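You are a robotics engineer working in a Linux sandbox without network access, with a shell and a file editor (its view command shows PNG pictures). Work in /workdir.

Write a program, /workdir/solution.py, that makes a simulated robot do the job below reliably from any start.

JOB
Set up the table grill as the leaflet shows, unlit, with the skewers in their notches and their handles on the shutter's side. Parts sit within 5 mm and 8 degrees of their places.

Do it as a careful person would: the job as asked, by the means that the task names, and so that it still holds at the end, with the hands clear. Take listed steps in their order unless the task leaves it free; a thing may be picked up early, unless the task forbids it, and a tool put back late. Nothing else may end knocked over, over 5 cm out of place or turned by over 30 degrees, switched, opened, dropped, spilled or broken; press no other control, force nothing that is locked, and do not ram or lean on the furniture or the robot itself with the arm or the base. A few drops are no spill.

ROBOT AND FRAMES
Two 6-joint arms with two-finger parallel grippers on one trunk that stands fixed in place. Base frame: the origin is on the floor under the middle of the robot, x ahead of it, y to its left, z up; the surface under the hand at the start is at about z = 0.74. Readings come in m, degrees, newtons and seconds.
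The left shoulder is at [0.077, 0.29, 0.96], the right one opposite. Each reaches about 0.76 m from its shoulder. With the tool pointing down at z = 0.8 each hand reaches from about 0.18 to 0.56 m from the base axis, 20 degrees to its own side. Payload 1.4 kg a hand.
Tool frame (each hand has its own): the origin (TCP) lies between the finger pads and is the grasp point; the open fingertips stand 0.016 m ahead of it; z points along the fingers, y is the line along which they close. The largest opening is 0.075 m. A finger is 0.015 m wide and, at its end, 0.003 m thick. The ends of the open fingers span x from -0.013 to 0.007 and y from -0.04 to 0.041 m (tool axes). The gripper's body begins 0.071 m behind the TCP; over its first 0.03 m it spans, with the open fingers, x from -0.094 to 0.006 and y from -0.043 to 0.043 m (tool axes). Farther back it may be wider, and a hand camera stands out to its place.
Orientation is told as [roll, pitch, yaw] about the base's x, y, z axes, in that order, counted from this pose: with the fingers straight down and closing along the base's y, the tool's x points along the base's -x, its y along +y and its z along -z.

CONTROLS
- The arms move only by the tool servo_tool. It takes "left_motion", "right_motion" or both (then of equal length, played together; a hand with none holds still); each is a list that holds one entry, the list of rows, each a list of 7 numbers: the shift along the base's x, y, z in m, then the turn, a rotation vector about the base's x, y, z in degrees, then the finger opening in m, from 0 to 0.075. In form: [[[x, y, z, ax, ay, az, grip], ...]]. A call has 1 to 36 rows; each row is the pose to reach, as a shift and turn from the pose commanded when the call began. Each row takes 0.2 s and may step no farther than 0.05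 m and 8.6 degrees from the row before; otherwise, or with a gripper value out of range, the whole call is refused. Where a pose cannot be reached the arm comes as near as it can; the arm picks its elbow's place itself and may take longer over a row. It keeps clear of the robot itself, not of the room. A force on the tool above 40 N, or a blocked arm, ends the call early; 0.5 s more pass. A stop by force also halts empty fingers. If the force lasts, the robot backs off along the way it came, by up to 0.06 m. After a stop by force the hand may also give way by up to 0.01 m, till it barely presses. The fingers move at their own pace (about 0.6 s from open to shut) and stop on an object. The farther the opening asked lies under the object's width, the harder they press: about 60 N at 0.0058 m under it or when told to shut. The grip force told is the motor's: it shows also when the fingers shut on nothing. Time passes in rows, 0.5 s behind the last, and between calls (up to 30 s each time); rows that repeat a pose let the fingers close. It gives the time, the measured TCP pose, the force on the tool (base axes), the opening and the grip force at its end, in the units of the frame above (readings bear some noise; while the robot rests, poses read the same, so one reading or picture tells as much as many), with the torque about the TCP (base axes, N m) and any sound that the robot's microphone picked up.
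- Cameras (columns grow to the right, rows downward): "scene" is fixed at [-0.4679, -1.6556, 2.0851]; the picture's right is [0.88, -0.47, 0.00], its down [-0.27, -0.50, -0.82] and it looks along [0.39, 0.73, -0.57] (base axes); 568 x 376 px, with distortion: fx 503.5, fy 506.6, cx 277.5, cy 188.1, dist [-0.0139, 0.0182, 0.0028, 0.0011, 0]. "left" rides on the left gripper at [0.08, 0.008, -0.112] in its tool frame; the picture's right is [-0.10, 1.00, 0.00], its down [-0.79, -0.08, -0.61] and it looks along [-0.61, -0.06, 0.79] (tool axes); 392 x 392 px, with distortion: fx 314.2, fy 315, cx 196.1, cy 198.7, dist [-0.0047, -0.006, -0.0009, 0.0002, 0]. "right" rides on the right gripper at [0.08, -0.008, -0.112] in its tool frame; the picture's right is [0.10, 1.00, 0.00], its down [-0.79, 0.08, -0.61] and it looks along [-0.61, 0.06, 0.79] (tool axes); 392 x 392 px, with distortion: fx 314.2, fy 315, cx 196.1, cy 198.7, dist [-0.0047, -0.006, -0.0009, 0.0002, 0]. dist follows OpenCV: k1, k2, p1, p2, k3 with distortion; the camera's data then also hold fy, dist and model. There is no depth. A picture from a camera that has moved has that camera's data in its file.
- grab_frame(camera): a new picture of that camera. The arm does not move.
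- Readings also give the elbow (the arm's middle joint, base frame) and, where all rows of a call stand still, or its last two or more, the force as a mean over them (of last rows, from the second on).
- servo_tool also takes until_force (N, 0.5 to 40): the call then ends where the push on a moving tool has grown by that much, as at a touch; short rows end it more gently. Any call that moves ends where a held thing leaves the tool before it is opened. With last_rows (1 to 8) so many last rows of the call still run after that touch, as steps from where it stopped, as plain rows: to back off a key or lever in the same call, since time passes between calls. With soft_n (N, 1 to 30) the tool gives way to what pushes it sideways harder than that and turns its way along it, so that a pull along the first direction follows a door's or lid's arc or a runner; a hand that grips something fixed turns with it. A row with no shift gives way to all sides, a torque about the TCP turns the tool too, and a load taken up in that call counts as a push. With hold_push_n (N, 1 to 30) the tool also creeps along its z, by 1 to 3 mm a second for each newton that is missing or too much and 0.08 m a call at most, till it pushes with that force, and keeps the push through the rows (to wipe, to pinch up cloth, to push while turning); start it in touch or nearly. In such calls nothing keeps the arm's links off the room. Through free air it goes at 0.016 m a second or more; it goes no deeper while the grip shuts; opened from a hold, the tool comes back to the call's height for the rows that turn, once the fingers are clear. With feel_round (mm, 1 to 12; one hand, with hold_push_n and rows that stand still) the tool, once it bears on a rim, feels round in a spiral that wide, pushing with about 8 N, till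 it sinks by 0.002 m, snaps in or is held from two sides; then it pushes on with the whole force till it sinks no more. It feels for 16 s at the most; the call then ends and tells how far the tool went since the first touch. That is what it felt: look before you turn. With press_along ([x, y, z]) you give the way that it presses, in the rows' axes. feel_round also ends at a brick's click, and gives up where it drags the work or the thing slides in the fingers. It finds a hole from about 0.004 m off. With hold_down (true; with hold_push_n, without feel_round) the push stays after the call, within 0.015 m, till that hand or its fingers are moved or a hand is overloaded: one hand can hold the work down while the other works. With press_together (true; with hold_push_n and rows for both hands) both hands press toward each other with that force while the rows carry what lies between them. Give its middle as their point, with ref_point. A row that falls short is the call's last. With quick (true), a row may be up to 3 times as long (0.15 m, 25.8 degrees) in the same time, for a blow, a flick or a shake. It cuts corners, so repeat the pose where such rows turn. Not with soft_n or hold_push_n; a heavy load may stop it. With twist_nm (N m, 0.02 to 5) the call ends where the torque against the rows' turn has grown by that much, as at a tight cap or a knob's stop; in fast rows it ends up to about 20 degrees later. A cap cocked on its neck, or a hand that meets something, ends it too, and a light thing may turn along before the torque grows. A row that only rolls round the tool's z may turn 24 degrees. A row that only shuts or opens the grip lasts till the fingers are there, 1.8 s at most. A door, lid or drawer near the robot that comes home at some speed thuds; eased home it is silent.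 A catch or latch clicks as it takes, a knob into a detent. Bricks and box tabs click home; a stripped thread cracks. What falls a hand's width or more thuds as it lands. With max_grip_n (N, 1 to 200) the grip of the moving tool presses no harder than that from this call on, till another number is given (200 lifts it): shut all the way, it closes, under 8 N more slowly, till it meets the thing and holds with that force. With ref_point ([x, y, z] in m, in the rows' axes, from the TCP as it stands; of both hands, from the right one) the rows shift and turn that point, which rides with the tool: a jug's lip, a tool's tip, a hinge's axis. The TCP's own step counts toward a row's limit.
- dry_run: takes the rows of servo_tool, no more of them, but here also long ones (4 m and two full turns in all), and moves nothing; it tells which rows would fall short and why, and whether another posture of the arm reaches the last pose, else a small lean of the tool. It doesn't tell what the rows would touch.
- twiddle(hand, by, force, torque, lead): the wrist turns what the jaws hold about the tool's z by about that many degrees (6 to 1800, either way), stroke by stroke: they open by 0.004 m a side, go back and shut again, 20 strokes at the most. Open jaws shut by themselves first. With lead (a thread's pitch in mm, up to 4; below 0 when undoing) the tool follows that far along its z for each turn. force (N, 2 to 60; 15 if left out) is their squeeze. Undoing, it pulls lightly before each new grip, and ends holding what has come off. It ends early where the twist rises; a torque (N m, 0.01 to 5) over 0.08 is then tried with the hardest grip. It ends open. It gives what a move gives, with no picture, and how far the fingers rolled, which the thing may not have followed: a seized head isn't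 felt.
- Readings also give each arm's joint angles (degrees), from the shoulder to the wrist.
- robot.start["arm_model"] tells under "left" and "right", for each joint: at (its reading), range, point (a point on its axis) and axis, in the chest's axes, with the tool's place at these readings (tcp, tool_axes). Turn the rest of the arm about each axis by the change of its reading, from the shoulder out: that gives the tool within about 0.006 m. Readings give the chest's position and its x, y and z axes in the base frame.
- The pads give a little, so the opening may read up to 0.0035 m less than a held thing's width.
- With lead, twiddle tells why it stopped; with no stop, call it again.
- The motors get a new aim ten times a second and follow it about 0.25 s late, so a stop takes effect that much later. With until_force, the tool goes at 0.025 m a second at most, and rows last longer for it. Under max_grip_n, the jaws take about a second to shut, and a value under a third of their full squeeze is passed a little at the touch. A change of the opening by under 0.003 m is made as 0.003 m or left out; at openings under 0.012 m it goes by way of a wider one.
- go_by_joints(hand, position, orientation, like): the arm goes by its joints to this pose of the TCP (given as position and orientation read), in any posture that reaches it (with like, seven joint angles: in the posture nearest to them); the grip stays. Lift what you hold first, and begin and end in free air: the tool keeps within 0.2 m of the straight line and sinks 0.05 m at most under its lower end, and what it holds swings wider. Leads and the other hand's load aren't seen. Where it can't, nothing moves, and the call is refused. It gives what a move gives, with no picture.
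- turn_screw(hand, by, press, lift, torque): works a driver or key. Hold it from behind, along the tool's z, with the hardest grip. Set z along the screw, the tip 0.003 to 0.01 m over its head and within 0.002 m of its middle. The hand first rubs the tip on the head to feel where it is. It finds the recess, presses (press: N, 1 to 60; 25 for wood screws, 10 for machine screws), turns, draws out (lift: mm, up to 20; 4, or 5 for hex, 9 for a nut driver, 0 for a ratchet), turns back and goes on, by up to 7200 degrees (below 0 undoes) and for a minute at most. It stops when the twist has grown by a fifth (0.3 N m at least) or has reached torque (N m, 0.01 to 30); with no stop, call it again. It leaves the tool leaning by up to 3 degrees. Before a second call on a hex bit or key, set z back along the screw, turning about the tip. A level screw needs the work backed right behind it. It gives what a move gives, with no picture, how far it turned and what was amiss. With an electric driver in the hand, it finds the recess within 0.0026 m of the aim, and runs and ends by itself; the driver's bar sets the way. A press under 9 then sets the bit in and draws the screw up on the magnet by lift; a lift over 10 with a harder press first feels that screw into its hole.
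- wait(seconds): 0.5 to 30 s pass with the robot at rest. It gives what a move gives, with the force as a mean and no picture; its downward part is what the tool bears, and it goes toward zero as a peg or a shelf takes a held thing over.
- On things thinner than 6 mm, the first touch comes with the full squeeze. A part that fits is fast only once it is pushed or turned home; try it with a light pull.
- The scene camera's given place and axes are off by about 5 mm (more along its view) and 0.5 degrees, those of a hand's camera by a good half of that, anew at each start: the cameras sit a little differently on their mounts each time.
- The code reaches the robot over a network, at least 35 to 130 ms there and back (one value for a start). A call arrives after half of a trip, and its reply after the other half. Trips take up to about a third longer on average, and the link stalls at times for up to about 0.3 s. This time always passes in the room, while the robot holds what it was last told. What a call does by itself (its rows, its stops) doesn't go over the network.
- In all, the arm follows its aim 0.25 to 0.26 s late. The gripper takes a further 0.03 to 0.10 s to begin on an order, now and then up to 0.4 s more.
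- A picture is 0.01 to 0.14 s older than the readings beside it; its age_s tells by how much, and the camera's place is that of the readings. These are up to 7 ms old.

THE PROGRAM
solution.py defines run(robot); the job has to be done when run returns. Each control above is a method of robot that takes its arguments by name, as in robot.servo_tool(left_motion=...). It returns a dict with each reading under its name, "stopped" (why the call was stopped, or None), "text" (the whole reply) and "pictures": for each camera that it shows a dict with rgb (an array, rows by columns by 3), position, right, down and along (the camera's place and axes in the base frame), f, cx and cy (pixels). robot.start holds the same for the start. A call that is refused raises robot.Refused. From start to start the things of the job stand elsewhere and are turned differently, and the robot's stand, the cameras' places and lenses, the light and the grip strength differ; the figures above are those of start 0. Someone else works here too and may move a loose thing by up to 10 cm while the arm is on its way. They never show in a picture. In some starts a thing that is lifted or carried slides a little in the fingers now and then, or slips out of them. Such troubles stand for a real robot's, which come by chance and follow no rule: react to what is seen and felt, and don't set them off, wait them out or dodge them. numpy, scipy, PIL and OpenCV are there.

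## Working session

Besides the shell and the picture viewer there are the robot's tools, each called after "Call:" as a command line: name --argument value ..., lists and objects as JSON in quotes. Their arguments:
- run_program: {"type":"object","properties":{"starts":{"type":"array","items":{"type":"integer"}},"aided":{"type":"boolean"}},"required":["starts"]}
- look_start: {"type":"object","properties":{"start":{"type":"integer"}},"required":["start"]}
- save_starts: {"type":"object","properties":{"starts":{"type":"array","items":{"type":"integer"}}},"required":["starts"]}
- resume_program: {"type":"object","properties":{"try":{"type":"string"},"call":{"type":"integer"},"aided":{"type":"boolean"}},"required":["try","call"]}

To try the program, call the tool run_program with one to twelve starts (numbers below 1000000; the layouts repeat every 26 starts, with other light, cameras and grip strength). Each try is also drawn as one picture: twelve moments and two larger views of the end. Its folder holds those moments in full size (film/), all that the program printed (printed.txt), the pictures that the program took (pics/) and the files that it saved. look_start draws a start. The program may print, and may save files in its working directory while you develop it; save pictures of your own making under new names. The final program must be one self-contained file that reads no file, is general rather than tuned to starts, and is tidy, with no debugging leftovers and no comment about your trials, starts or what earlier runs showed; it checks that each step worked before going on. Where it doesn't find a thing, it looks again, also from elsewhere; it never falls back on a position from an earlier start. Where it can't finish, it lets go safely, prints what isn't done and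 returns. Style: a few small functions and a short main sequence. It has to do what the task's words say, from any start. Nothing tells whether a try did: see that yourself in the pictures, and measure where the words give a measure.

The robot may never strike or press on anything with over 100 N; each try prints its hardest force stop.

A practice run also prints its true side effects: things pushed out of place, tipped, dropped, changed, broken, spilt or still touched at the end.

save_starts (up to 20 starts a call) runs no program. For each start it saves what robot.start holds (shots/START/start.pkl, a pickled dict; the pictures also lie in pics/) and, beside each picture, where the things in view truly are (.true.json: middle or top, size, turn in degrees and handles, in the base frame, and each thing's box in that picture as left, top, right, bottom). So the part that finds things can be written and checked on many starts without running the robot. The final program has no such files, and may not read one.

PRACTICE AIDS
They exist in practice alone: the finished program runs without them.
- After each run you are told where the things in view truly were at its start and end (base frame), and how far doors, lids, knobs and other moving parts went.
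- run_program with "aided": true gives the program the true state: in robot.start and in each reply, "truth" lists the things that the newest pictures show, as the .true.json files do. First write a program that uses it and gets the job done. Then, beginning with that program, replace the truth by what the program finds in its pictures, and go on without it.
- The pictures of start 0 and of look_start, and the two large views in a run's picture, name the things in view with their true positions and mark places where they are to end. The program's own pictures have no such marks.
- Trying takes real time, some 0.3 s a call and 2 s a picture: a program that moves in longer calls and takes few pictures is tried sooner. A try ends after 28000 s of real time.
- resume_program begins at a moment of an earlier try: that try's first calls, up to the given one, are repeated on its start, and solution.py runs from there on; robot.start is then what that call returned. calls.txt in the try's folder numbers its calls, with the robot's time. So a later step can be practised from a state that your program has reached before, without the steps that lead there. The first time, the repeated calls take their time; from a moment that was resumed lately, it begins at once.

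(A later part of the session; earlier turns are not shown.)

```bash
cd /workdir; cat src/f_bench.py src/g_grip.py
```

```text
# ---------------------------------------------------------------- the robot at its work place

PARKED = np.array([0, -25, 95, 84, 0, 0]) * DEG
KIT = ['leaflet', 'platter', 'holder', 'pan'] + 2 * ['grate', 'rail', 'leek'] + 3 * ['chicken'] + 4 * ['charcoal']
LYING = six((5, 5, 0.3), (0.3, 0.3, 5))  # the doubt about a thing on the table whose place is known roughly
# How closely each kind comes to rest at its place.
RESTING = {
    'shutter': six((0.9, 0.8, 0.3), (1.5, 0.3, 0.8)),
    'pan': six((1.5, 1.5, 0.3), (0.3, 0.3, 0.7)),
    'grate': six((1.5, 1, 0.3), (0.3, 0.3, 1)),
    'charcoal': six((3, 3, 0.4), (4, 0.7, 3)),
    'rail': six((2, 0.5, 0.3), (2, 0.2, 0.3)),
    'chicken': six((2, 1, 0.5), (5, 0.4, 0.7)),
}
RESTING['leek'] = RESTING['chicken']


class Bench:
    """Both arms and all the things that they have found."""

    def __init__(self, robot):
        self.arms = [Arm(robot, side) for side in ('left', 'right')]
        self.grill, self.things = None, []
        for arm in self.arms:
            arm.find_fingertips(arm.lens)

    def obstacles(self, arm, without=None):
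        fixed = [(SHAPES['trunk'], np.eye(4)), (SHAPES['shoulders'], np.eye(4))]
        fixed += [(SHAPES['hand'], other.pose_for(BELIEF.values, PARKED)) for other in self.arms if other is not arm]
        if not self.grill:
            return fixed + [(SHAPES['unknown'], np.eye(4))]
        fixed += [(SHAPES[kind], self.grill.pose) for kind in ('grill', 'beyond', 'unsurveyed')[:2 if self.things else 3]]
        return fixed + [(thing.shape, thing.pose) for thing in self.things if thing not in (without, arm.held)]

    def screens(self):
        """What hides the table from the cameras."""
        return [(SHAPES['trunk'].boxes, np.eye(4)), (self.grill.shape.bounds[None], self.grill.pose)]

    def go(self, arm, joints):
        """Takes an arm to these joint angles, once the other one is out of the way."""
        for other in self.arms:
            if other is not arm and norm(other.joints - PARKED) > 0.1:
                other.play(route(other, PARKED, self.obstacles(other)))
        arm.play(route(arm, joints, self.obstacles(arm)), 0.7 if arm.held else 1.0)

    def best_look(self, arm, tools, worth):
        """A shot from that one of the tool's poses which is worth most; None if none is worth anything."""
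        joints = arm.joints_for(tools[arm.slack(tools) > 3 * DEG][:350])
        joints = joints[arm_room(arm, joints, self.obstacles(arm)) > 0.022]
        if len(joints):
            ranks = worth(arm.pose_for(BELIEF.values, joints)) * np.exp(-0.06 * norm(joints - arm.joints, axis=1))
            if ranks.max() > 0:
                self.go(arm, joints[ranks.argmax()])
                return arm.look()

    def look_at(self, arm, thing, distances=(0.15, 0.33), near=None, unlike=()):
        """A telling shot of a thing: from close to the tool's pose near, if given, and from other sides than unlike."""
        if near is None:
            tools = viewpoints(thing.middle + RNG.normal(size=(50, 3)) * (0.02, 0.02, 0), *distances)
        else:
            moves = RNG.uniform((-1, -1, 0, -1, -1, -1), 1, (350, 6)) * six((90, 90, 100), 20) * RNG.uniform(size=(350, 1))
            tools = shift(*near[:3, 3]) @ twist(moves) @ shift(*-near[:3, 3]) @ near
        screens = [(SHAPES['trunk'].boxes, np.eye(4))] + [(other.shape.cores, other.pose) for other in [self.grill]
                                                          if other is not thing]

        def worth(tools):
            away = 0 if near is None else norm(untwist(inv(near) @ tools) / six(200, 60), axis=1)
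            eyes = (tools @ inv(arm.pose) @ arm.camera.pose)[:, :3, 3]
            apart = np.prod([np.minimum(norm(eyes - shot.eye[:3, 3], axis=1), 0.13) for shot in unlike], 0)
            return precision(arm, tools, thing, screens) * np.exp(-away) * apart
        shot = self.best_look(arm, tools, worth)
        if not shot:
            raise Trouble('no way to look at the %s' % thing.kind)
        return shot

    def sight(self, shot, thing, pose=None):
        return shot.sight(thing, [self.grill] + self.things, pose)

    def locate(self, shot, thing, least=0.5, leeways=()):
        return shot.locate(thing, [self.grill] + self.things, least, leeways) >= least

    def check_grill(self, shot):
        """Refines the grill's place and the arm's calibration; tells whether the shot agrees with them."""
        count = len(self.sight(shot, self.grill).points)
        return count < 60 or self.locate(shot, self.grill, 0.6, [LYING] * (count > 200)) or count < 200

    def find_grill(self):
        self.grill, grill = None, self.grill or Thing('grill', np.eye(4), LYING)
        for attempt in range(12):
            arm = self.arms[attempt % 3 == 1]
            spot = np.array([(0.5, 0.1, 0.82), (0.5, -0.05, 0.82), (0.42, 0.35, 0.82)][attempt % 3])
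            area = spot + RNG.normal(size=(60, 3)) * (0.06, 0.1, 0)
            shot = self.best_look(arm, viewpoints(spot + RNG.normal(size=(50, 3)) * 0.03, 0.27, 0.42), lambda tools: np.sqrt(
                in_sight(arm, tools, area, [])).mean(1) * (abs(tools[:, Y, 3]) < 0.34))
            if shot and self.recognise_grill(shot, grill):
                return
        raise Trouble('the grill was not found')

    def recognise_grill(self, shot, grill):
        """Whether the shot shows the grill and closer looks bear it out."""
        spread = np.diag(six((20, 20, 12), (3, 3, 5)) ** 2)
        guesses = [(*fit([shot.sight(grill, pose=pose)], spread), pose) for _, pose in grill_guesses(shot)]
        move, _, share, pose = max(guesses, key=lambda guess: guess[2])
        pose, before = pose @ twist(move), (BELIEF.values.copy(), BELIEF.spread.copy())
        grill.put(shift(*pose[:2, 3], TABLE) @ turn(Z, np.arctan2(pose[Y, X], pose[X, X])), six((50, 50, 0.1), (0.1, 0.1, 20)))
        if share >= 0.7 and len(shot.sight(grill).points) > 600 and shot.locate(grill, least=0.7, start=pose) >= 0.7:
            self.grill = grill
            if all(self.locate(self.look_at(shot.arm, grill, (0.22, 0.4)), grill, 0.68) for _ in range(2)):
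                return True
        self.grill, (BELIEF.values, BELIEF.spread) = None, before
        return False

    def survey(self, wanted):
        """Looks over the whole work place until the wanted kinds of things are found there."""
        x, y = combinations(np.arange(-0.46, 0.41, 0.025), np.arange(-0.26, 0.29, 0.025))
        spots = np.c_[x, y, np.full(len(x), 0.01)]
        spots = spots[(box_distance(spots, self.grill.shape.bounds[None])[:, 0] > 0.015) & ((y < 0.21) | (x < -0.25))]
        spots, shots = apply(self.grill.pose, spots), []
        for enough in (0.55, 0.75, 0.9):
            seen = np.zeros(len(spots))
            for arm in sorted(self.arms, key=lambda arm: -norm(arm.joints - PARKED)):
                self.sweep(arm, spots, seen, enough, shots)
            found = detect(shots, self.grill, wanted, self.screens())
            if len(found) == len(wanted):
                break
        return found, shots

    def sweep(self, arm, spots, seen, enough, shots):
        """Takes shots until the arm's side of the spots has been seen well enough."""
        mine = norm(spots - arm.foot.base[:3, 3], axis=1) < norm(spots - arm.foot.base[:3, 3] * (1, -1, 1), axis=1) + 0.04

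        def gain(tools):
            return (in_sight(arm, tools, spots[mine], self.screens()).clip(0, enough) - seen[mine]).clip(0).sum(1) - 1.5
        if not any(shot.arm is arm for shot in shots) and mine.sum() > 20:
            shots.append(self.look_at(arm, self.grill, (0.22, 0.45)))
            self.check_grill(shots[-1])
        for _ in range(10):
            open_spots = spots[mine & (seen < enough)]
            shot = len(open_spots) and self.best_look(arm, viewpoints(open_spots, 0.24, 0.44), gain)
            if not shot:
                return
            self.check_grill(shot)
            np.maximum(seen, in_sight(arm, arm.pose[None], spots, self.screens())[0], out=seen)
            shots.append(shot)

    def find_things(self):
        """Finds all that lies on the table, afresh."""
        kept = [thing for thing in self.things if thing.carrier is self.grill or thing.kind == 'leaflet']
        wanted = list((Counter(KIT) - Counter(thing.kind for thing in kept)).elements())
        found, shots = self.survey(wanted)
        self.things = kept
        for kind, pose, _ in found:
            if kind in SKEWERS and any(covers(*other[:2], pose[None, :3, 3]) for other in found if other[0] == 'platter'):
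                pose = shift(z=4 * MM) @ pose
            self.things.append(Thing(kind, pose @ turn(X, -30 * DEG * (kind == 'leaflet')), LYING))
        for thing in self.things:
            if thing not in kept and thing.kind != 'leaflet':
                self.locate(max(shots, key=lambda shot: len(shot.sight(thing, [self.grill]).points) / norm(
                    shot.eye[:3, 3] - thing.middle) ** 0.5), thing, 0.55)
        if not any(thing.kind == 'shutter' for thing in kept):
            self.things += [Thing('shutter', shift(z=4 * MM), RESTING['shutter'], thing) for thing in self.things
                            if thing.kind == 'holder']


# ---------------------------------------------------------------- choosing a grip

PAD = np.array([0.5, 0, 11]) * MM  # the spot on the fingers that is set on the part
# For each kind its grips: places along the part, height, turn of the jaws, width between them, and a cost.
GRIPS = {
    'shutter': [((0,), 41, 0, 6, 0)],
    'pan': [((0,), 15, 0, 5.4, 0), ((0,), 15, 90, 36, 0.5)],
    'grate': [((0,), 16, 0, 7.2, 0), ((0,), 16, 90, 31, 0.5)],
    'charcoal': [((0,), 11, 0, 25, 0), ((-14, 14), 11, 0, 25, 1)],
    'rail': [((0,), 16, 0, 9, 0.3), ((-22, 22), 18, 0, 9, 0)],
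    'chicken': [((0,), 11.5, 0, 27, 0), ((-23.5, 23.5), 11.5, 0, 27, 0.7)],
}
GRIPS['leek'] = GRIPS['chicken']
BACK = 0.06  # how far before the grip the hand stops to look


@lru_cache(maxsize=None)
def grips(kind):
    """Each grip's spot on the part, the tool's pose at that spot, the part's width there and the grip's cost."""
    rows = [(x * MM, z * MM, (yaw + flip) * DEG, tilt * DEG, width * MM, cost + (tilt / 40) ** 2 * (1 + (tilt < 0)))
            for xs, z, yaw, width, cost in GRIPS[kind] for x in xs for flip in (0, 180) for tilt in range(-40, 56, 5)]
    x, z, yaw, tilt, widths, costs = np.array(rows).T
    return shift(x, 0, z) @ turn(Z, yaw), turn(Y, -tilt) @ DOWN @ shift(*-PAD), widths, costs


@lru_cache(maxsize=None)
def releases(kind):
    """Poses in which a part may be let go, seen from its place, and their costs."""
    if kind == 'shutter':
        lean, depth = np.array([(6, 14), (9, 12), (12, 9), (15, 7), (18, 5)]).T
        poses = shift(0, 4.7 * MM, (28.4 - depth) * MM) @ turn(X, lean * DEG) @ shift(y=-3 * MM)
        return poses, (lean / 12) ** 2
    if kind == 'rail':
        lean, depth = combinations(np.arange(-12, 25, 4), (7, 10))
        depth = np.minimum(depth, 70 / (abs(lean) + 1)) * MM
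        poses = shift(z=13.4 * MM - depth / 2) @ turn(X, lean * DEG) @ shift(z=-depth / 2)
        return poses, (lean / 8) ** 2 + 0.7 * (depth < 8 * MM)
    leans, ease = (np.arange(-32, 33, 4), 16) if kind in ('charcoal', *SKEWERS) else (np.arange(-12, 13, 4), 5)
    lean, drop = combinations(leans, (1, 4, 8, 13, 20))
    shape = SHAPES[kind]
    poses = shift(z=shape.middle[Z]) @ turn(X, lean * DEG) @ shift(z=-shape.middle[Z])
    sunk = 0 if kind in SKEWERS else -apply(poses, shape.skin)[..., Z].min(1)
    return shift(z=drop * MM + sunk) @ poses, (lean / ease) ** 2 + (drop / 6) ** 2


class Stop:
    """The ways to have the hand at one end of a carry: rows are grips, columns their variants.

    Their clearance is worked out only as they come into question.
    """

    def __init__(self, arm, part, pose, tools, costs, approaches, openings, obstacles, wanted):
        self.arm, self.part, self.pose, self.tools, self.obstacles, self.wanted = arm, part, pose, tools, obstacles, wanted
        self.openings = np.broadcast_to(openings, costs.shape)
        self.approaches = np.broadcast_to(approaches, costs.shape + (3,))
        slack = arm.slack(tools) / DEG
        self.costs = np.where(slack > 0, costs + (1 - slack / 8).clip(0) ** 2, np.inf)
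        self.checked, self.least = np.isinf(self.costs), self.costs.min(1)

    def best(self, grip):
        """The tool's pose, the way that it comes from and its opening, in the grip's cheapest variant."""
        variant = grip, self.costs[grip].argmin()
        return self.tools[variant], self.approaches[variant], self.openings[variant]

    def check(self, grip):
        """Whether the grip's cheapest variant has been checked; if not, a few more are."""
        order = np.argsort(self.costs[grip])
        if self.checked[grip, order[0]]:
            return True
        batch = grip, order[~self.checked[grip, order]][:32]
        room = hand_room(self.tools[batch], self.openings[batch], self.obstacles)
        good = np.flatnonzero(room > self.wanted - 5 * MM)
        offsets = np.linspace(0.15, 1, 6)[:, None, None] ** 2 * self.approaches[batch][good]
        ways = shift(*np.moveaxis(offsets, -1, 0)) @ self.tools[batch][good]
        on_way = hand_room(ways.reshape(-1, 4, 4), np.tile(self.openings[batch][good], 6), self.obstacles).reshape(6, -1)
        room[good] = np.minimum(room[good], np.where(self.arm.slack(ways) > 0, on_way, -1).min(0))
        lack = (self.wanted - room).clip(0) / (5 * MM)
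        self.costs[batch] += np.where(lack < 1, 3 * lack ** 2, np.inf)
        self.checked[batch], self.least[grip] = True, self.costs[grip].min()
        return False


def pick_stop(bench, arm, part, pose):
    """Ways to take a part that lies at the pose. The jaws may come askew or leaning: they right it as they shut."""
    spots, holds, widths, costs = grips(part.kind)
    lean, skew, spare = combinations(np.arange(-32, 33, 8), np.arange(-30, 31, 10), (9, 16))
    rise = shift(z=abs(np.sin(lean * DEG)) * widths[:, None] / 4)
    tools = pose @ spots[:, None] @ rise @ turn(Z, skew * DEG) @ turn(X, lean * DEG) @ holds[:, None]
    openings = (widths[:, None] / np.cos(skew * DEG) + (spare + 0.4 * abs(skew)) * MM).clip(0, OPEN).round(3)
    obstacles = bench.obstacles(arm, part) + [(part.shape, pose)]
    return Stop(arm, part, pose, tools, costs[:, None] + (lean / 12) ** 2 + (skew / 12) ** 2 + 0.3 * (spare < 16),
                -BACK * tools[..., :3, Z], openings, obstacles, 5.5 * MM)


def place_stop(bench, arm, parts, place, holds, widths):
    """Ways to bring one of the parts, held in these ways, to a place."""
    part = parts[0]
    poses, costs = releases(part.kind)
    if part.kind not in SKEWERS:
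        poses, costs = np.vstack([poses, poses @ turn(Z, np.pi)]), np.r_[costs, costs]
    poses, spare = place @ np.vstack([poses, poses]), np.repeat((4, 10), len(poses)) * MM
    costs = np.r_[costs + 0.4, costs]
    tools, rises = poses @ holds[:, None], np.maximum(TABLE + 0.115 - poses[:, Z, 3], 0.03)[:, None]
    ups = poses[:, :3, Z] if part.kind == 'shutter' else np.eye(3)[Z] + 0.5 * (poses[:, :3, Z] - np.eye(3)[Z]) * (
        part.kind == 'charcoal')
    return Stop(arm, part, place, tools, np.tile(costs, (len(holds), 1)), ups * rises,
                widths[:, None] + spare, bench.obstacles(arm, part), 4 * MM)


def cheapest(plans, limit=np.inf):
    """The cheapest plan's cost, its first carry and the grip for that. A plan is a list of carries, a carry of stops."""
    while True:
        totals = [[sum(stop.least for stop in carry) for carry in plan] for plan in plans]
        costs = [sum(map(np.min, total)) + 4 * (len(total) - 1) for total in totals]
        if min(costs) > limit:
            return np.inf, None, None
        if min(costs) > 25:
            raise Trouble('no way to handle the %s' % plans[0][0][0].part.kind)
        best = np.argmin(costs)
        if all([stop.check(total.argmin()) for carry, total in zip(plans[best], totals[best]) for stop in carry]):
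            return costs[best], plans[best][0], totals[best][0].argmin()
```

```bash
cd /workdir; cat src/h_hand.py x_dbg.py x_main.py build.py
```

```text
# ---------------------------------------------------------------- taking and placing

# The leaflet's steps: each part's kind and its place, seen from the grill.
STEPS = ([('shutter', shift(0, -70.2 * MM, 16.6 * MM)), ('pan', shift(0, 0, 20.5 * MM))]
         + [('grate', shift(x * MM, 0, 46 * MM)) for x in (-57.5, 57.5)]
         + [('charcoal', shift(x * MM, y * MM, 51.3 * MM)) for y in (23.5, -23.5) for x in (-56, 56)]
         + [('rail', shift(0, y * MM, 86.6 * MM)) for y in (43, -43)]
         + [(kind, shift(x * MM, 0, 95.6 * MM) @ turn(Z, 90 * DEG)) for kind, x in zip(3 * SKEWERS, range(-88, 89, 44))])
# How a part is fed into its guides, one corner first: the height of their mouth and how deep the corner dips; then,
# along x and y, the part's slant, how far it first keeps off the low side, and how far it is then pressed towards it.
GUIDES = {
    'shutter': (45, 4, (8, 0), (3, 0), (3.5, 0)),
    'pan': (46, 6, (3, 8), (4, 4), (6, 6)),
    'grate': (100, 6, (0, 7), (0, 4), (0, 5)),
    'rail': (100, 4, (0, 14), (0, 3.5), (0, 3.5)),
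}
ASTRAY = six(4, 4), six(10, 10)  # how far a part may lie from where it was put
SQUEEZE = {'chicken': 10, 'leek': 10, 'charcoal': 30}  # newtons; the other parts bear the full grip


def free_spots(bench, part):
    """Places on the table, in easy reach, where a part may be set down for a new grip."""
    x, y, yaw = RNG.uniform((0.27, -0.4, -np.pi), (0.56, 0.55, np.pi), (400, 3)).T
    spots = shift(x, y, TABLE) @ turn(Z, yaw)
    lifted = apply(shift(z=0.03) @ spots, part.shape.skin)
    around = [(shape, shift(z=0.03) @ pose) for shape, pose in bench.obstacles(bench.arms[0], part)]
    on_table = apply(inv(bench.grill.pose), lifted)[..., Y].min(1) > WORK_PLACE[2] + 0.03
    return spots[on_table & (clearance(lifted, 0.0, around) > 0.02)][:12]


def plan_carry(bench, parts, place):
    """The first carry of the best way to get one of the parts to the place, and the grip for it."""
    spots, holds, widths, _ = grips(parts[0].kind)
    ends = {arm: place_stop(bench, arm, parts, place, spots @ holds, widths) for arm in bench.arms}
    picks = [pick_stop(bench, arm, part, part.pose) for part in parts for arm in bench.arms]
    plans = [[(pick, ends[pick.arm])] for pick in picks]
    if cheapest(plans, 7)[0] > 7 and parts[0].kind != 'shutter':
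        _, (easiest,), _ = cheapest([[(pick,)] for pick in picks])
        for spot in free_spots(bench, easiest.part):
            firsts = [(pick, place_stop(bench, pick.arm, [pick.part], spot, spots @ holds, widths))
                      for pick in picks if pick.part is easiest.part]
            seconds = [(pick_stop(bench, arm, easiest.part, spot), ends[arm]) for arm in bench.arms]
            plans += itertools.product(firsts, seconds)
    return cheapest(plans)[1:]


def lifted(tool, pose):
    """The tool's pose once it has lifted a part at this pose clear of the table or of the grill."""
    return shift(z=0.04 if pose[Z, 3] < TABLE + 0.01 else max(TABLE + 0.115 - pose[Z, 3], 0.04)) @ tool


def find_again(bench, shot, part, doubt):
    """Whether a shot shows a part near where it was. The shutter is told best by its holder."""
    if part.carrier is bench.grill:
        return bench.check_grill(shot) and bench.locate(shot, part, 0.5, ASTRAY)
    thing = part.carrier or part
    BELIEF.widen(thing.slots, doubt)
    return bench.locate(shot, thing, 0.5, [3 * LYING]) and (thing is part or bench.locate(shot, part))


def take(bench, pick, grip):
    """Grips a part and lifts it."""
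    arm, part = pick.arm, pick.part
    tool, _, opening = pick.best(grip)
    spot, hold, width, _ = (table[grip] for table in grips(part.kind))
    grasp = inv(pick.pose) @ tool
    arm.set_grip(opening)
    bench.go(arm, arm.joints_for(part.pose @ grasp @ shift(z=-BACK)))
    for back, doubt in ((0.025, LYING / 2), (0.008, LYING / 5)):
        if not find_again(bench, arm.look(), part, doubt) or norm((part.pose - pick.pose)[:3, 3]) > 0.015:
            raise Trouble('the %s is not where it was' % part.kind)
        if arm.move(part.pose @ grasp @ shift(z=-back)) > 8 * MM:
            raise Trouble('something is in the way to the %s' % part.kind)
    if arm.move(part.pose @ grasp) > 5 * MM:
        raise Trouble('the fingers did not get round the %s' % part.kind)
    miss, up = untwist(inv(part.pose @ grasp) @ arm.pose), lifted(arm.pose, part.pose)
    arm.set_grip(0, max_grip_n=SQUEEZE.get(part.kind, 200))
    if not width - 4.5 * MM < arm.width < width + 6 * MM:
        raise Trouble('the %s was not gripped well' % part.kind)
    arm.held, pose = part, inv(spot @ hold @ twist(miss * (1, 0, 1, 0, 1, 0)))
    part.put(pose, sliding(pose, 1, 0.7) + (six(0.3, 0.5) if part.kind in GUIDES else six(0.7, 2)), arm)
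    arm.move(up)


def sliding(pose, millimetres, degrees):
    """The doubt about a part that has this pose in the hand and may slide and swivel between the pads.

    Depth gets little of it: the camera can hardly tell it.
    """
    axes = np.abs(pose[:3, :3]).round()
    return six(axes[X] * millimetres + axes[Z] * millimetres / 4, axes[Y] * degrees)


def look_with_load(bench, shot):
    """Finds how the held part lies between the pads, and where the grill is."""
    part = shot.arm.held
    bench.locate(shot, part, 0.5, [sliding(part.base, 3, 4), sliding(part.base, 6, 12)])
    if not bench.check_grill(shot):
        raise Trouble('the grill is not where it was')


def entry(part, release, sides, share):
    """The poses that feed a part into its guides, low towards the sides and with a share of its full slant."""
    mouth, dip, slant, off, press = (np.array(measure) * MM for measure in GUIDES[part.kind])
    up = np.r_[np.where(slant, share * sides * np.tan(slant / MM * DEG), release[:2, Z]), 1]
    slanted = release @ twist(np.r_[0, 0, 0, np.cross((0, 0, 1), up @ release[:3, :3])])
    slanted = shift(-0.1 * release[X, 3], 0, mouth - dip - apply(slanted, part.shape.foot)[:, Z].min()) @ slanted
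    level = shift(-0.1 * release[X, 3], 0, max(mouth - dip - 2 * MM - apply(release, part.shape.foot)[:, Z].max(), 0)) @ release
    off, press = -share * sides * off, share * sides * press
    return np.array([shift(*off, dip + 5 * MM) @ slanted, shift(*off) @ slanted, shift(*press) @ slanted, shift(*press) @ level])


def way_in(bench, arm, release):
    """The poses of the held part, seen from the grill, from just over its place to within its guides, if it has any."""
    part = arm.held
    if part.kind not in GUIDES or norm(release[:2, 3]) > 0.08:
        return [shift(z=5 * MM) @ release]

    def cost(choice):
        tools = bench.grill.pose @ entry(part, release, *choice) @ inv(part.pose) @ arm.pose
        room, slack = hand_room(tools, arm.width, bench.obstacles(arm)).min(), arm.slack(tools).min()
        return max(4 - room / MM, 0) ** 2 + max(2 - slack / DEG, 0) ** 2 - 12 * choice[1] + RNG.uniform()
    choices = itertools.product(np.array([(1, 1), (1, -1), (-1, 1), (-1, -1)]), (1, 0.6, 0.2))
    choice = min(choices, key=cost)
    log('  entry', choice)
    return entry(part, release, *choice)


def lower(bench, arm, release, rise):
    """Takes the held part down to a pose seen from the grill; tells whether it got there."""
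    def aim(pose):
        return bench.grill.pose @ pose @ inv(arm.held.pose) @ arm.pose

    def miss(pose):
        return apply(inv(bench.grill.pose) @ arm.held.pose, arm.held.shape.foot) - apply(pose, arm.held.shape.foot)
    (first, *inside), way = way_in(bench, arm, release), rise @ bench.grill.pose[:3, :3] / rise[Z]
    bench.go(arm, arm.joints_for(aim(shift(*way * max(release[Z, 3] + rise[Z] - first[Z, 3], 0.025)) @ first)))
    arm.move(aim(shift(*way * 0.018) @ first))
    look_with_load(bench, arm.look())
    for height in (7 * MM, 0):
        if arm.move(aim(shift(*way * height) @ first)) > 8 * MM:
            return False
    if inside:
        arm.move(*map(aim, inside), pace=0.08, touch=True)
        log('  inside', miss(inside[-1]).mean(0) * 1000, 'top %.1f' % (miss(inside[-1])[:, Z].max() * 1000))
        if miss(inside[-1])[:, Z].mean() > 6 * MM:
            return False
    for pose in shift(z=np.arange(0, (inside or [first])[-1][Z, 3] - release[Z, 3] + 1e-6, 0.018)[::-1]) @ release:
        arm.move(aim(pose), pace=0.25, touch=True)
        if miss(pose)[:, Z].mean() > 6 * MM:
            return False
    look_with_load(bench, arm.look())
    log('  bottom', arm.held.kind, miss(release).mean(0) * 1000, 'top %.1f' % (miss(release)[:, Z].max() * 1000))
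    return miss(release)[:, Z].max() < 6 * MM and norm(miss(release).mean(0)[:2]) < (5 if inside else 2.5) * MM


def put(bench, arm, place):
    """Brings the held part to a place and lets it go."""
    part, place = arm.held, inv(bench.grill.pose) @ place

    def plan():
        hold, width = inv(part.pose) @ arm.pose, arm.width + 1.5 * MM
        _, (stop,), _ = cheapest([[(place_stop(bench, arm, [part], bench.grill.pose @ place, hold[None], np.array([width])),)]])
        return stop.best(0)
    for _ in range(4):
        tool, rise, _ = plan()
        look_with_load(bench, bench.look_at(arm, bench.grill, near=shift(*rise) @ tool))
        tool, rise, opening = plan()
        release = inv(bench.grill.pose) @ tool @ inv(arm.pose) @ part.pose
        log('  release', s6(inv(place) @ release), 'opening %.0f' % (opening * 1000))
        if lower(bench, arm, release, rise):
            return let_go(bench, arm, place @ turn(Z, np.pi * (release[X, :2] @ place[X, :2] < 0)), opening, rise)
        arm.move(shift(*rise * min((TABLE + 0.125 - part.pose[Z, 3]) / rise[Z], 1)) @ arm.pose)
    raise Trouble('the %s does not go into its place' % part.kind)


def let_go(bench, arm, place, opening, rise):
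    part, arm.held = arm.held, None
    if place[Z, 3] > 5 * MM:
        part.put(place, RESTING[part.kind], bench.grill)
    else:
        part.put(bench.grill.pose @ place, LYING)
    arm.set_grip(opening)
    arm.move(shift(*rise) @ arm.pose)
    arm.set_grip(OPEN if hand_room(arm.pose[None], OPEN, bench.obstacles(arm))[0] > 5 * MM else opening)


def inspect(bench, arm, part):
    """Finds where a part has come to rest in the grill, from more sides if that does not seem to be its place."""
    place, shots, sights = part.base, [], []
    for _ in range(4):
        shots.append(bench.look_at(arm, part, unlike=shots))
        if bench.check_grill(shots[-1]):
            sights.append(bench.sight(shots[-1], part, bench.grill.pose @ place))
            move, left, share, _ = fit_with_leeway(sights, np.diag(RESTING[part.kind] ** 2), ASTRAY)
            log('  inspect', part.kind, '%.2f' % share, s6(twist(move)))
            part.put(place @ twist(move), np.sqrt(np.diag(left)) + six(0.5, 0.3), bench.grill)
            if seated(part) and share > 0.85 - 0.1 * len(sights) or len(sights) >= 3 and share > 0.55:
                return
    bench.things.remove(part)
    raise Trouble('the %s is not where it was put' % part.kind)


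def seated(part, places=STEPS):
    """Whether a part sits at one of the places that are meant for its kind."""
    if getattr(part.carrier, 'kind', None) != 'grill':
        return False
    poses = inv([place for kind, place in places if kind == part.kind]) @ inv(part.carrier.pose) @ part.pose
    along = poses[:, X, X] if part.kind in SKEWERS else abs(poses[:, X, X])
    askew, tilt = (4, 5) if part.kind in GUIDES else (6, 30)
    off = norm(apply(poses, part.shape.middle[None])[:, 0] - part.shape.middle, axis=1)
    return np.any((off < 3.8 * MM) & (along > np.cos(askew * DEG)) & (poses[:, Z, Z] > np.cos(tilt * DEG)))


def pending(bench):
    return [(kind, place) for kind, place in STEPS
            if not any(seated(part, [(kind, place)]) for part in bench.things if part.kind == kind)]


def advance(bench, kind, place):
    """Carries one part to the place, or to where it can be gripped better."""
    parts = [part for part in bench.things if part.kind == kind and not seated(part)]
    if not parts:
        raise Trouble('no %s was found' % kind)
    (pick, end), grip = plan_carry(bench, [part for part in parts if part.carrier is bench.grill] or parts, bench.grill.pose @ place)
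    take(bench, pick, grip)
    put(bench, pick.arm, end.pose)
    if pick.part.carrier:
        inspect(bench, pick.arm, pick.part)
    log('PLACED', kind, s6(inv(end.pose) @ pick.part.pose), seated(pick.part))


def recover(bench):
    """Empties the hands and takes them clear."""
    for arm in bench.arms:
        if arm.held:
            arm.note(arm.robot.wait(seconds=1.5))
            if arm.width < 2.5 * MM:
                bench.things.remove(arm.held)
                arm.held = None
        if arm.grip == 0 and not arm.held:
            arm.set_grip(arm.width + 8 * MM)
        if arm.pose[Z, 3] < TABLE + 0.13:
            arm.move(lifted(arm.pose, arm.held.pose) if arm.held else arm.pose @ shift(z=-0.04))
        if arm.held:
            put(bench, arm, free_spots(bench, arm.held)[0])
        bench.go(arm, PARKED)
        arm.set_grip(OPEN)
# ---- debugging harness (not part of the final program)
import pickle,time,os,traceback,sys
from PIL import Image,ImageDraw
np.set_printoptions(precision=1,suppress=True,linewidth=200)
KIND={'ash pan':'pan','fire grate':'grate','charcoal stick':'charcoal','vent shutter':'shutter','skewer rail':'rail','chicken skewer':'chicken','leek skewer':'leek','clay table grill':'grill','shutter holder':'holder','skewer platter':'platter'}
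class D: n=0;truth=[];bench=None;t0=time.time();c0=time.process_time();f=None;last=None;rec=[]
def log(*a):
    D.f=D.f or open('log.txt','w');print('[%d]'%D.n,*a,file=D.f,flush=True)
class Spy:
    def __init__(s,r):s.r=r;s.start=r.start;s.Refused=r.Refused
    def __getattr__(s,k):
        def f(**a):
            r=getattr(s.r,k)(**a);D.n+=1;D.last=r
            D.rec.append((a,{q:v for q,v in r.items() if q not in('pictures','text')}))
            if k=='grab_frame':
                D.truth=r.get('truth',[])
                for t in D.truth:
                    if KIND.get(t['name'])=='grill':D.G=shift(*t['centre'])@turn(Z,t['yaw']*DEG)@shift(0,5.45*MM,-.05)
            if r.get('stopped'):log('STOPPED',r['stopped'])
            for l in r.get('text','').split('\n'):
                if any(w in l for w in('sound','thud','click','heard')):log('TEXT',l[:200])
            return r
        return f
D.G=None
def s6(T):v=untwist(T)/six(1,1);return '(%.1f %.1f %.1f|%.1f %.1f %.1f)'%tuple(v)
def overlay(shot,thing):
    if not hasattr(shot,'im'):shot.im=Image.fromarray(shot.picture['rgb']).resize((784,784),Image.BICUBIC);shot.n=D.n
    b=D.bench;s=shot.sight(thing,[b.grill]+b.things if b and b.grill else []);px=project(shot.picture,apply(s.pose,s.points))
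    d=ImageDraw.Draw(shot.im)
    for u,v in px*2+0.5:d.rectangle((u-.5,v-.5,u+.5,v+.5),fill=(0,255,0) if thing.kind!='grill' else (255,0,255))
    os.makedirs('ov',exist_ok=True);shot.im.save('ov/%03d.jpg'%shot.n,quality=88)
    return len(px)
def true_of(th):
    """the nearest true thing of that kind: its middle in the true grill's frame, and its record"""
    b=D.bench
    if D.G is None or not b.grill:return None
    m=apply(inv(b.grill.pose),th.middle[None])[0]
    tr=[(apply(inv(D.G),np.array([t['centre']]))[0],t) for t in D.truth if KIND.get(t['name'])==th.kind]
    return min(tr,key=lambda p:norm(p[0]-m)) if tr else None
def err(th):
    t=true_of(th)
    if t is None:return ''
    if th.kind=='grill':return (th.pose-D.G)[:3,3]*1000
    return '%s tilt %d'%((apply(inv(D.bench.grill.pose),th.middle[None])[0]-t[0])*1000,t[1]['tilt'])
def off_place(p,t):
    k=KIND[t['name']];d,pl=min(((p-apply(pl,SHAPES[k].middle[None])[0],pl) for kk,pl in STEPS if kk==k),key=lambda d:norm(d[0]))
    if k=='grate':d=d+pl[:3,3]*(1.5/57.5,0,0)
    return d*1000,(t['yaw']-np.arctan2(D.G[Y,X],D.G[X,X])/DEG+90)%180-90,t['tilt']
def truly(th):
    t=true_of(th)
    return '' if t is None else 'TRUE %s yaw %.0f tilt %.0f'%off_place(*t)
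_fit=fit
def fit(*a):
    r=_fit(*a);D.shares.append(r[2]);return r
D.shares=[]
_locate=Shot.locate
def locate(shot,thing,others=(),least=0.5,*a,**k):
    before=inv(shot.eye)@thing.pose;D.shares=[]
    share=_locate(shot,thing,others,least,*a,**k)
    if thing.kind!='hand':
        n=overlay(shot,thing);after=inv(shot.eye)@thing.pose
        log('  loc',shot.arm.side[0],thing.kind,'/'.join('%.2f'%s+'*'*int(s==share and len(D.shares)>1) for s in D.shares),n,'moved',s6(inv(before)@after),'vs truth',err(thing))
    return share
Shot.locate=locate
_fwl=fit_with_leeway
def fit_with_leeway(sights,*a):
    D.shares=[];D.sights=sights;return _fwl(sights,*a)
_inspect=inspect
def inspect(bench,arm,part):
    try:_inspect(bench,arm,part)
    finally:
        for s in D.sights:
            if s.shape is part.shape:overlay(s.view,part)
        log('  inspected',part.kind,'/'.join('%.2f'%s for s in D.shares),'err',err(part),truly(part))
_let_go=let_go
def let_go(bench,arm,*a):
    log('  before release',truly(arm.held));return _let_go(bench,arm,*a)
def verdict(robot):
    """true offsets of what shows at the end"""
    seen={}
    for c in('scene','left','right'):
        robot.grab_frame(camera=c)
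        for t in D.truth:seen[t['name'],tuple(t['centre'])]=t
    out=[]
    for t in seen.values():
        if KIND.get(t['name']) in dict(STEPS):
            d,yaw,tilt=off_place(apply(inv(D.G),np.array([t['centre']]))[0],t);log('END',KIND[t['name']],d,'yaw %.0f tilt %.0f'%(yaw,tilt))
            out.append('%s %.1f'%(KIND[t['name']][:4],norm(d))+(' %d/%d'%(yaw,tilt) if max(abs(yaw),tilt)>4 else ''))
    print(len(out),'seen;',', '.join(sorted(o for o in out if float(o.split()[1])>3 or '/' in o)))
def traced(owner,name,after=None):
    f=getattr(owner,name) if owner else globals()[name]
    def g(*a,**k):
        t=time.process_time()
        try:r=f(*a,**k)
        except Trouble as e:
            if not getattr(e,'told',0):log('TROUBLE in',name,':',e);e.told=1
            raise
        if after:after(r,time.process_time()-t,*a,**k)
        return r
    if owner:setattr(owner,name,g)
    else:globals()[name]=g
traced(Arm,'move',lambda r,t,arm,*a,**k:log('  move miss(base)',(arm.pose-a[-1])[:3,3]*1000,'rot',untwist(inv(a[-1])@arm.pose)[3:]/DEG,'F',arm.force))
traced(Arm,'set_grip',lambda r,t,arm,w,**k:log('  grip %.1f -> %.1f'%(w*1000,arm.width*1000)))
traced(Bench,'go',lambda r,t,b,arm,j:log('  go',arm.side[0],j/DEG,'miss',(arm.joints-j)/DEG,'%.1fs'%t))
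traced(None,'cheapest',lambda r,t,*a,**k:log('  cheapest %.1f %.1fs'%(r[0],t)))
traced(Bench,'find_things',lambda r,t,b:log('things',Counter(t.kind for t in b.things),'%.0fs'%t))
_init=Bench.__init__
def init(b,robot):D.bench=b;_init(b,robot)
Bench.__init__=init
def checkpoint(extra=None):
    b=D.bench;rs=[a.robot for a in b.arms]
    for a in b.arms:a.robot=None
    ids={id(o):i for i,o in enumerate(b.arms+[b.grill]+b.things)}
    def fr(f):return (f.slots,f.base,ids.get(id(f.carrier)))
    st=dict(n=D.n,v=BELIEF.values,s=BELIEF.spread,rng=RNG.bit_generator.state,extra=extra,things=[(t.kind,fr(t)) for t in [b.grill]+b.things],
        arms=[dict(camera=fr(a.camera),held=ids.get(id(a.held)),**{k:getattr(a,k) for k in('joints','grip','width','reading','lens')}) for a in b.arms])
    os.makedirs('ck',exist_ok=True);pickle.dump(st,open('ck/%d.pkl'%D.n,'wb'))
    for a,r in zip(b.arms,rs):a.robot=r
    log('CHECKPOINT',extra,'cpu %.0f wall %.0f'%(time.process_time()-D.c0,time.time()-D.t0))
def restore(st,robot):
    b=Bench.__new__(Bench);D.bench=b;D.n=st['n']
    if robot is not None:robot.start=dict(robot.start,pictures={s:a['lens'] for s,a in zip(('left','right'),st['arms'])})
    b.arms=[Arm(robot,s) for s in('left','right')]
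    T=[Thing(k,np.eye(4),LYING) for k,_ in st['things']];b.grill,b.things=T[0],T[1:];objs=b.arms+T
    def fr(f,v):f.slots,f.base,f.carrier=v[0],v[1],None if v[2] is None else objs[v[2]]
    for t,(_,v) in zip(T,st['things']):fr(t,v)
    for a,s in zip(b.arms,st['arms']):
        fr(a.camera,s['camera']);a.held=None if s['held'] is None else objs[s['held']]
        for k in('joints','grip','width','reading','lens'):setattr(a,k,s[k])
    BELIEF.values,BELIEF.spread=st['v'],st['s'];RNG.bit_generator.state=st['rng']
    return b
def run(robot):
    robot=Spy(robot)
    bench=Bench(robot);carries=0
    try:
        for k in range(5):
            try:
                if k:recover(bench)
                if not bench.grill:bench.find_grill()
                bench.find_things()
                while pending(bench) and carries<24:
                    checkpoint(len(pending(bench)));carries+=1
                    advance(bench,*pending(bench)[0])
                break
            except Trouble as e:
                log('FAILED',e);print(D.n,str(e)[:70])
        for a in bench.arms:bench.go(a,PARKED)
        print('left',[k for k,_ in pending(bench)],'carries',carries)
        if D.G is not None:verdict(robot)
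    except Exception:
        log(traceback.format_exc());print(traceback.format_exc().splitlines()[-1])
    pickle.dump(D.rec,open('rec.pkl','wb'))
import glob,sys
src=''.join(open(f).read() for f in sorted(glob.glob('/workdir/src/[a-y]_*.py')))
open('/workdir/core.py','w').write(src)
if len(sys.argv)>1:
    open('/workdir/solution.py','w').write(src+''.join('\n\n'+open(f).read() for f in sys.argv[1:] if f!='final'))
```

View /workdir/start0/pics/000_scene.png

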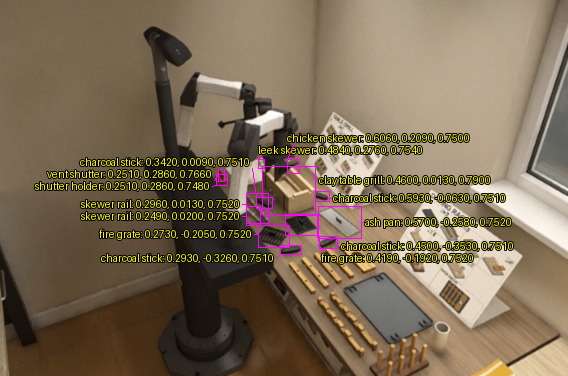

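```bash
cd /workdir; cat lay.py u5.py t16.py ds.py; cat lg.py ov.py rp.py; ls runs/018_start0 runs/018_start0/film; ls shots | tr '\n' ' '
```

```text
# true layouts from all that was saved
import json,glob,pickle,os
from ds import *
import t14
def layout(n):
    T={}
    def add(t):
        if t['name'] in KIND and not any(k==KIND[t['name']] and norm(np.subtract(c,t['centre']))<.012 for k,c in T):T[KIND[t['name']],tuple(t['centre'])]=tpose(t)
    for f in glob.glob('/workdir/shots/%d/pics/*.true.json'%n)+glob.glob('/workdir/shots/%d/pics/*.true.json'%(n+26)):
        for t in json.load(open(f))['things']:add(t)
    if n in NS:
        for l in load(n)[0]:
            for t in l['truth']:add(t)
    L=[(k,p) for (k,_),p in T.items()]
    return L,t14.LEAF.get(n,(0,.2))
if __name__=='__main__':
    for n in range(26):
        L,_=layout(n);g=[p for k,p in L if k=='grill'];print(n,len(L),g and g[0][:2,3],dict(Counter(KIT+['grill','shutter'])-Counter([k for k,_ in L]+['leaflet'])))
import sys;from lay import *
from cam import start
import core
class R:start=start(0)
def bench_for(n,without=()):
    BELIEF.__init__();Shot.locate=lambda *a,**k:1;b=Bench(R);L,leaf=layout(n)
    for k,p in L:
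        t=Thing(k,p,LYING)
        if k=='grill':b.grill=t
        else:b.things.append(t)
    b.things.append(Thing('leaflet',b.grill.pose@shift(*leaf)@turn(X,-30*DEG),LYING));return b
if __name__=='__main__':
  hand_balls()[2][hand_balls()[2]==.028]=.019
  for n,xy in [(1,(.63,.07)),(11,(.66,-.02)),(11,(.64,.14)),(13,(.71,.24)),(8,(.75,.16)),(23,(.76,.04)),(23,(.77,.24)),(23,(.68,-.2))]:
    b=bench_for(n);part=min(b.things,key=lambda t:norm(t.middle[:2]-xy));print('==',n,part.kind,(inv(b.grill.pose)@part.pose)[:2,3],'yaw',round(np.arctan2(*(inv(b.grill.pose)@part.pose)[1::-1,0])/DEG))
    for x in {'pan':(0,),'charcoal':(-30,0,30)}.get(part.kind,(-90,-50,-23.5,0,23.5,55)):
      o=[]
      for arm in b.arms:
        N=40000;skew,lean,tilt=RNG.uniform((-180,-70,-40),(180,70,80),(N,3)).T
        w=(8 if abs(x)>40 or part.kind=='pan' else 27)*MM
        tools=part.pose@shift(x*MM,0,.013)@turn(Z,skew*DEG)@turn(X,lean*DEG)@turn(Y,-tilt*DEG)@DOWN@shift(0,0,-.014)
        ok=np.flatnonzero(arm.slack(tools)>0);room=hand_room(tools[ok],w+.008,[o for o in b.obstacles(arm,part)]) if len(ok) else np.zeros(0)
        ok=ok[room>.001];sk=abs((skew[ok]+90)%180-90)
        if len(ok):i=np.argmin(sk**2+lean[ok]**2);o.append('%s n=%d skew %.0f lean %.0f tilt %.0f'%(arm.side[0],len(ok),sk[i],lean[ok][i],tilt[ok][i]))
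      if o:print('  ',x,*o)
# offline run with a perfect robot and the true layout
import sys,os,time
os.makedirs('/tmp/fake',exist_ok=True)
exec(open('/workdir/core.py').read());exec(open('/workdir/x_dbg.py').read())
import core,t14,ds
from cam import start
class Fake:
    class Refused(Exception):pass
    def __init__(s,n):
        s.start=start(n);s.r={k:v for k,v in s.start.items()};s.width=0.01
    def grab_frame(s,camera):
        a=next(a for a in D.bench.arms if a.side==camera);c=a.reading@a.camera.base
        return dict(pictures={camera:dict(s.start['pictures'][camera],position=c[:3,3],right=c[:3,0],down=c[:3,1],along=c[:3,2])})
    def servo_tool(s,**k):
        for side in('left','right'):
            if side+'_motion' in k:
                rows=np.array(k[side+'_motion'][0]);d=np.diff(np.vstack([0*rows[0],rows]),axis=0)
                assert len(rows)<=36 and norm(d[:,:3],axis=1).max()<=.05
                R=Rotation.from_rotvec(np.vstack([[0,0,0],rows[:,3:6]]),degrees=True);assert (R[1:]*R[:-1].inv()).magnitude().max()<8.6*DEG
                s.r[side+'_position']=s.r[side+'_position']+rows[-1,:3]
                s.r[side+'_orientation']=(R[-1]*Rotation.from_euler('xyz',s.r[side+'_orientation'],degrees=True)).as_euler('xyz',degrees=True)
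                s.r[side+'_gripper_width']=max(rows[-1,6],s.width)
        return dict(s.r,stopped=None)
Shot.locate=lambda *a,**k:1.0
fit_with_leeway=lambda s,sp,l:(setattr(D,'sights',[]),(np.zeros(6),sp,1.0,0))[1]
_take=take
def take(bench,pick,grip):
    R.width=grips(pick.part.kind)[2][grip];out.append('%s %s%.1f'%(pick.part.kind[:3],pick.arm.side[0],pick.least[grip]));_take(bench,pick,grip)
_ch=cheapest
def cheapest(plans,*a):
    r=_ch(plans,*a);D.cost=r[0];return r
_pc=plan_carry
def plan_carry(*a):
    r=_pc(*a);out.append('|%.1f'%D.cost);return r
def layout(n):
    if n in ds.NS:return ds.load(n)[1],t14.LEAF[n]
if __name__=='__main__':
  for n in map(int,sys.argv[1:]):
    os.chdir('/workdir');R=Fake(n);BELIEF.__init__();T,leaf=layout(n);b=Bench(Spy(R));out=[];t0=time.time();os.chdir('/tmp/fake')
    for k,p in T:
        t=Thing(k,p,LYING)
        if k=='grill':b.grill=t
        else:b.things.append(t)
    b.things.append(Thing('leaflet',b.grill.pose@shift(*leaf)@turn(X,-30*DEG),LYING))
    for _ in range(24):
        if not pending(b):break
        kind,place=pending(b)[0]
        try:advance(b,kind,place)
        except Trouble as e:
            part=next((a.held for a in b.arms if a.held),None) or [t for t in b.things if t.kind==kind and not seated(t)][0]
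            out.append('[%s %.2f %.2f]'%(e,*part.middle[:2]));part.put(place,LYING,b.grill)
            for a in b.arms:a.held=None
    print(n,round(time.time()-t0),' '.join(out),flush=True)
from core import *
import pickle,glob
from sheet import sheet
from pg import draw
np.set_printoptions(precision=3,suppress=True,linewidth=170)
KIND={'ash pan':'pan','fire grate':'grate','charcoal stick':'charcoal','vent shutter':'shutter','skewer rail':'rail','chicken skewer':'chicken','leek skewer':'leek','clay table grill':'grill','shutter holder':'holder','skewer platter':'platter'}
def tpose(t):
    T=shift(t['centre'][0],t['centre'][1],t['foot_top_z'][0])@turn(Z,t['yaw']*DEG);k=KIND[t['name']]
    if k=='grill':return T@shift(0,5.4*MM)
    if k in('chicken','leek'):return T@turn(Z,90*DEG)@shift(0.017)
    return T
def load(n):
    L=pickle.load(open(sorted(glob.glob(f'/workdir/runs/0[01]?_start{n}/log.pkl'))[-1],'rb'));T={}
    for l in L:
        for t in l['truth']:
            if t['name'] in KIND:T[(t['name'],tuple(t['centre']))]=(KIND[t['name']],tpose(t))
    return L,list(T.values())
NS=[14,1,2,3,4,5,8,12,13,22,23,11]
import sys,glob,re
run=glob.glob('/workdir/runs/%03d_start%s'%(int(sys.argv[1]),sys.argv[2]))[0]
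for l in open(run+'/log.txt'):
    m=re.match(r'\[(\d+)\]',l)
    if m and any(int(a.split('-')[0])<=int(m[1])<=int(a.split('-')[-1]) for a in sys.argv[3:]) and 'TEXT stopped' not in l:
        l=re.sub(r' +',' ',l.rstrip());l=re.sub(r' rot \[.*?\]','',l).replace('vs truth','T').replace('miss(base) ','').replace('[ ','[')
        print(l[:150])
import sys,glob,os
from sheet import sheet
run=glob.glob('/workdir/runs/%03d_start%s'%(int(sys.argv[1]),sys.argv[2]))[0]
scale=float(os.environ.get('S',0.55));fs=[];lb=[]
for a in sys.argv[3:]:
    raw=a.endswith('r');a=a.rstrip('r');lo,hi=(a.split('-')*2)[:2]
    for n in range(int(lo),int(hi)+1):
        f=glob.glob('%s/ov/%03d.jpg'%(run,n)) if not raw else []
        f=f if not raw else glob.glob('%s/pics/%03d_[lr]*.png'%(run,n))
        if f:fs.append(f[0]);lb.append(n)
from PIL import Image
s=int(784*scale)
sheet([Image.open(f).resize((s,s),Image.LANCZOS) for f in fs],min(len(fs),max(1,1600//s)),'/workdir/view/a.png',lb)
# helpers to look at a run's recorded shots offline
import pickle,json,glob,sys,re,os
exec(open('/workdir/core.py').read())
_cwd=os.getcwd();os.makedirs('/tmp/fake',exist_ok=True);os.chdir('/tmp/fake')
exec(open('/workdir/x_dbg.py').read())
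from cam import start
from sheet import sheet
class Dummy:
    def __init__(s):os.chdir('/workdir');s.start=start(0);os.chdir('/tmp/fake')
def rdir(r,s):return glob.glob('/workdir/runs/%03d_start%s'%(int(r),s))[0]
def calls(run):
    """call number -> (args, last reply with readings, picture file, truth)"""
    rec=pickle.load(open(run+'/rec.pkl','rb'));pics=sorted(glob.glob(run+'/pics/*.json'),key=lambda f:int(f.split('/')[-1].split('_')[0]))[3:];p=0;out={};last=None
    for n,(a,r) in enumerate(rec,1):
        f=None
        if 'camera' in a:f=pics[p];p+=1
        else:last=r
        out[n]=(a,last,f,r.get('truth'))
    return out
def picture(f):
    j=json.load(open(f));j['rgb']=np.array(Image.open(f[:-4]+'png').convert('RGB'));return j
def bench_at(run,n):
    n=max(k for k in (int(f.split('/')[-1][:-4]) for f in glob.glob(run+'/ck/*.pkl')) if k<=n)
    BELIEF.__init__();return restore(pickle.load(open(run+'/ck/%d.pkl'%n,'rb')),Dummy())
runs/018_start0:
calls.txt
ck
film
film.png
log.txt
ov
pics
printed.txt
rec.pkl
solution.py

runs/018_start0/film:
00_0s.png
01_27s.png
02_70s.png
03_95s.png
04_129s.png
05_164s.png
06_248s.png
07_307s.png
08_385s.png
09_481s.png
10_676s.png
11_731s.png
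0 1 10 11 12 13 14 15 16 17 18 19 2 20 21 22 23 24 25 26 27 3 4 5 6 7 8 9 
```

```bash
cd /workdir; grep -hE "release|inspected charcoal|bottom charcoal" runs/018_start0/log.txt runs/018_start6/log.txt | grep -B3 "inspected charcoal" | grep -v '^--' | sed -E 's/ +/ /g' | cut -c1-150
```

```text
[152] release (-0.0 0.8 1.0|4.0 -0.0 0.0) opening 29
[159] bottom charcoal [ 0.5 -0.6 0.2] top 0.3
[159] before release TRUE [1. 0. 1.2] yaw 0 tilt 4
[164] inspected charcoal 0.88/0.95 err [ 1. -0. -0.2] tilt 0 TRUE [1. 0. 0.2] yaw 0 tilt 0
[176] release (-0.0 0.8 4.0|-0.0 -6.3 179.9) opening 29
[183] bottom charcoal [0.3 1.3 1.5] top 2.3
[183] before release TRUE [2. 2. 8.2] yaw 1 tilt 4
[188] inspected charcoal 0.91/0.93 err [ 0.6 -0.6 -0.2] tilt 0 TRUE [2. 0. 0.2] yaw 2 tilt 0
[221] release (0.0 -0.0 4.0|-0.0 -0.0 0.0) opening 29
[228] bottom charcoal [-0.2 -1. -1.8] top -1.7
[228] before release TRUE [-1. 0. 3.2] yaw 0 tilt 2
[237] inspected charcoal 0.93 err [-1.4 1. -0.1] tilt 0 TRUE [-0. 3. 0.2] yaw 1 tilt 0
[196] release (-0.0 0.8 4.0|4.0 0.0 0.0) opening 29
[204] bottom charcoal [ 0.7 -0.7 1. ] top 1.1
[204] before release TRUE [1. 0. 4.2] yaw 0 tilt 11
[209] inspected charcoal 0.90/0.91 err [ 0.8 -0.7 -0.2] tilt 0 TRUE [1. 0. 0.2] yaw 0 tilt 0
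[221] release (-0.0 0.8 1.0|0.0 -6.3 179.9) opening 29
[228] bottom charcoal [0.2 0.3 2.6] top 2.8
[228] before release TRUE [0. 1. 4.2] yaw 0 tilt 5
[233] inspected charcoal 0.96 err [ 0.4 -0.8 -0.1] tilt 0 TRUE [-1. 1. 0.2] yaw 2 tilt 0
[245] release (0.0 -0.8 4.0|-0.0 6.3 179.9) opening 29
[252] bottom charcoal [-0.5 -1.1 0.6] top 0.9
[252] before release TRUE [-1. -1. 4.2] yaw 0 tilt 11
[259] inspected charcoal 0.92 err [-0.1 0.1 -0.3] tilt 0 TRUE [-1. -2. 0.2] yaw 0 tilt 0
[344] release (0.0 0.0 4.0|-0.0 0.0 180.0) opening 29
[351] bottom charcoal [ 0.5 -0.7 0.3] top 0.5
[351] before release TRUE [1. 0. 5.2] yaw 0 tilt 2
[356] inspected charcoal 0.99 err [-2.3 -0.3 -0.2] tilt 0 TRUE [1. 1. 0.2] yaw 0 tilt 0
```

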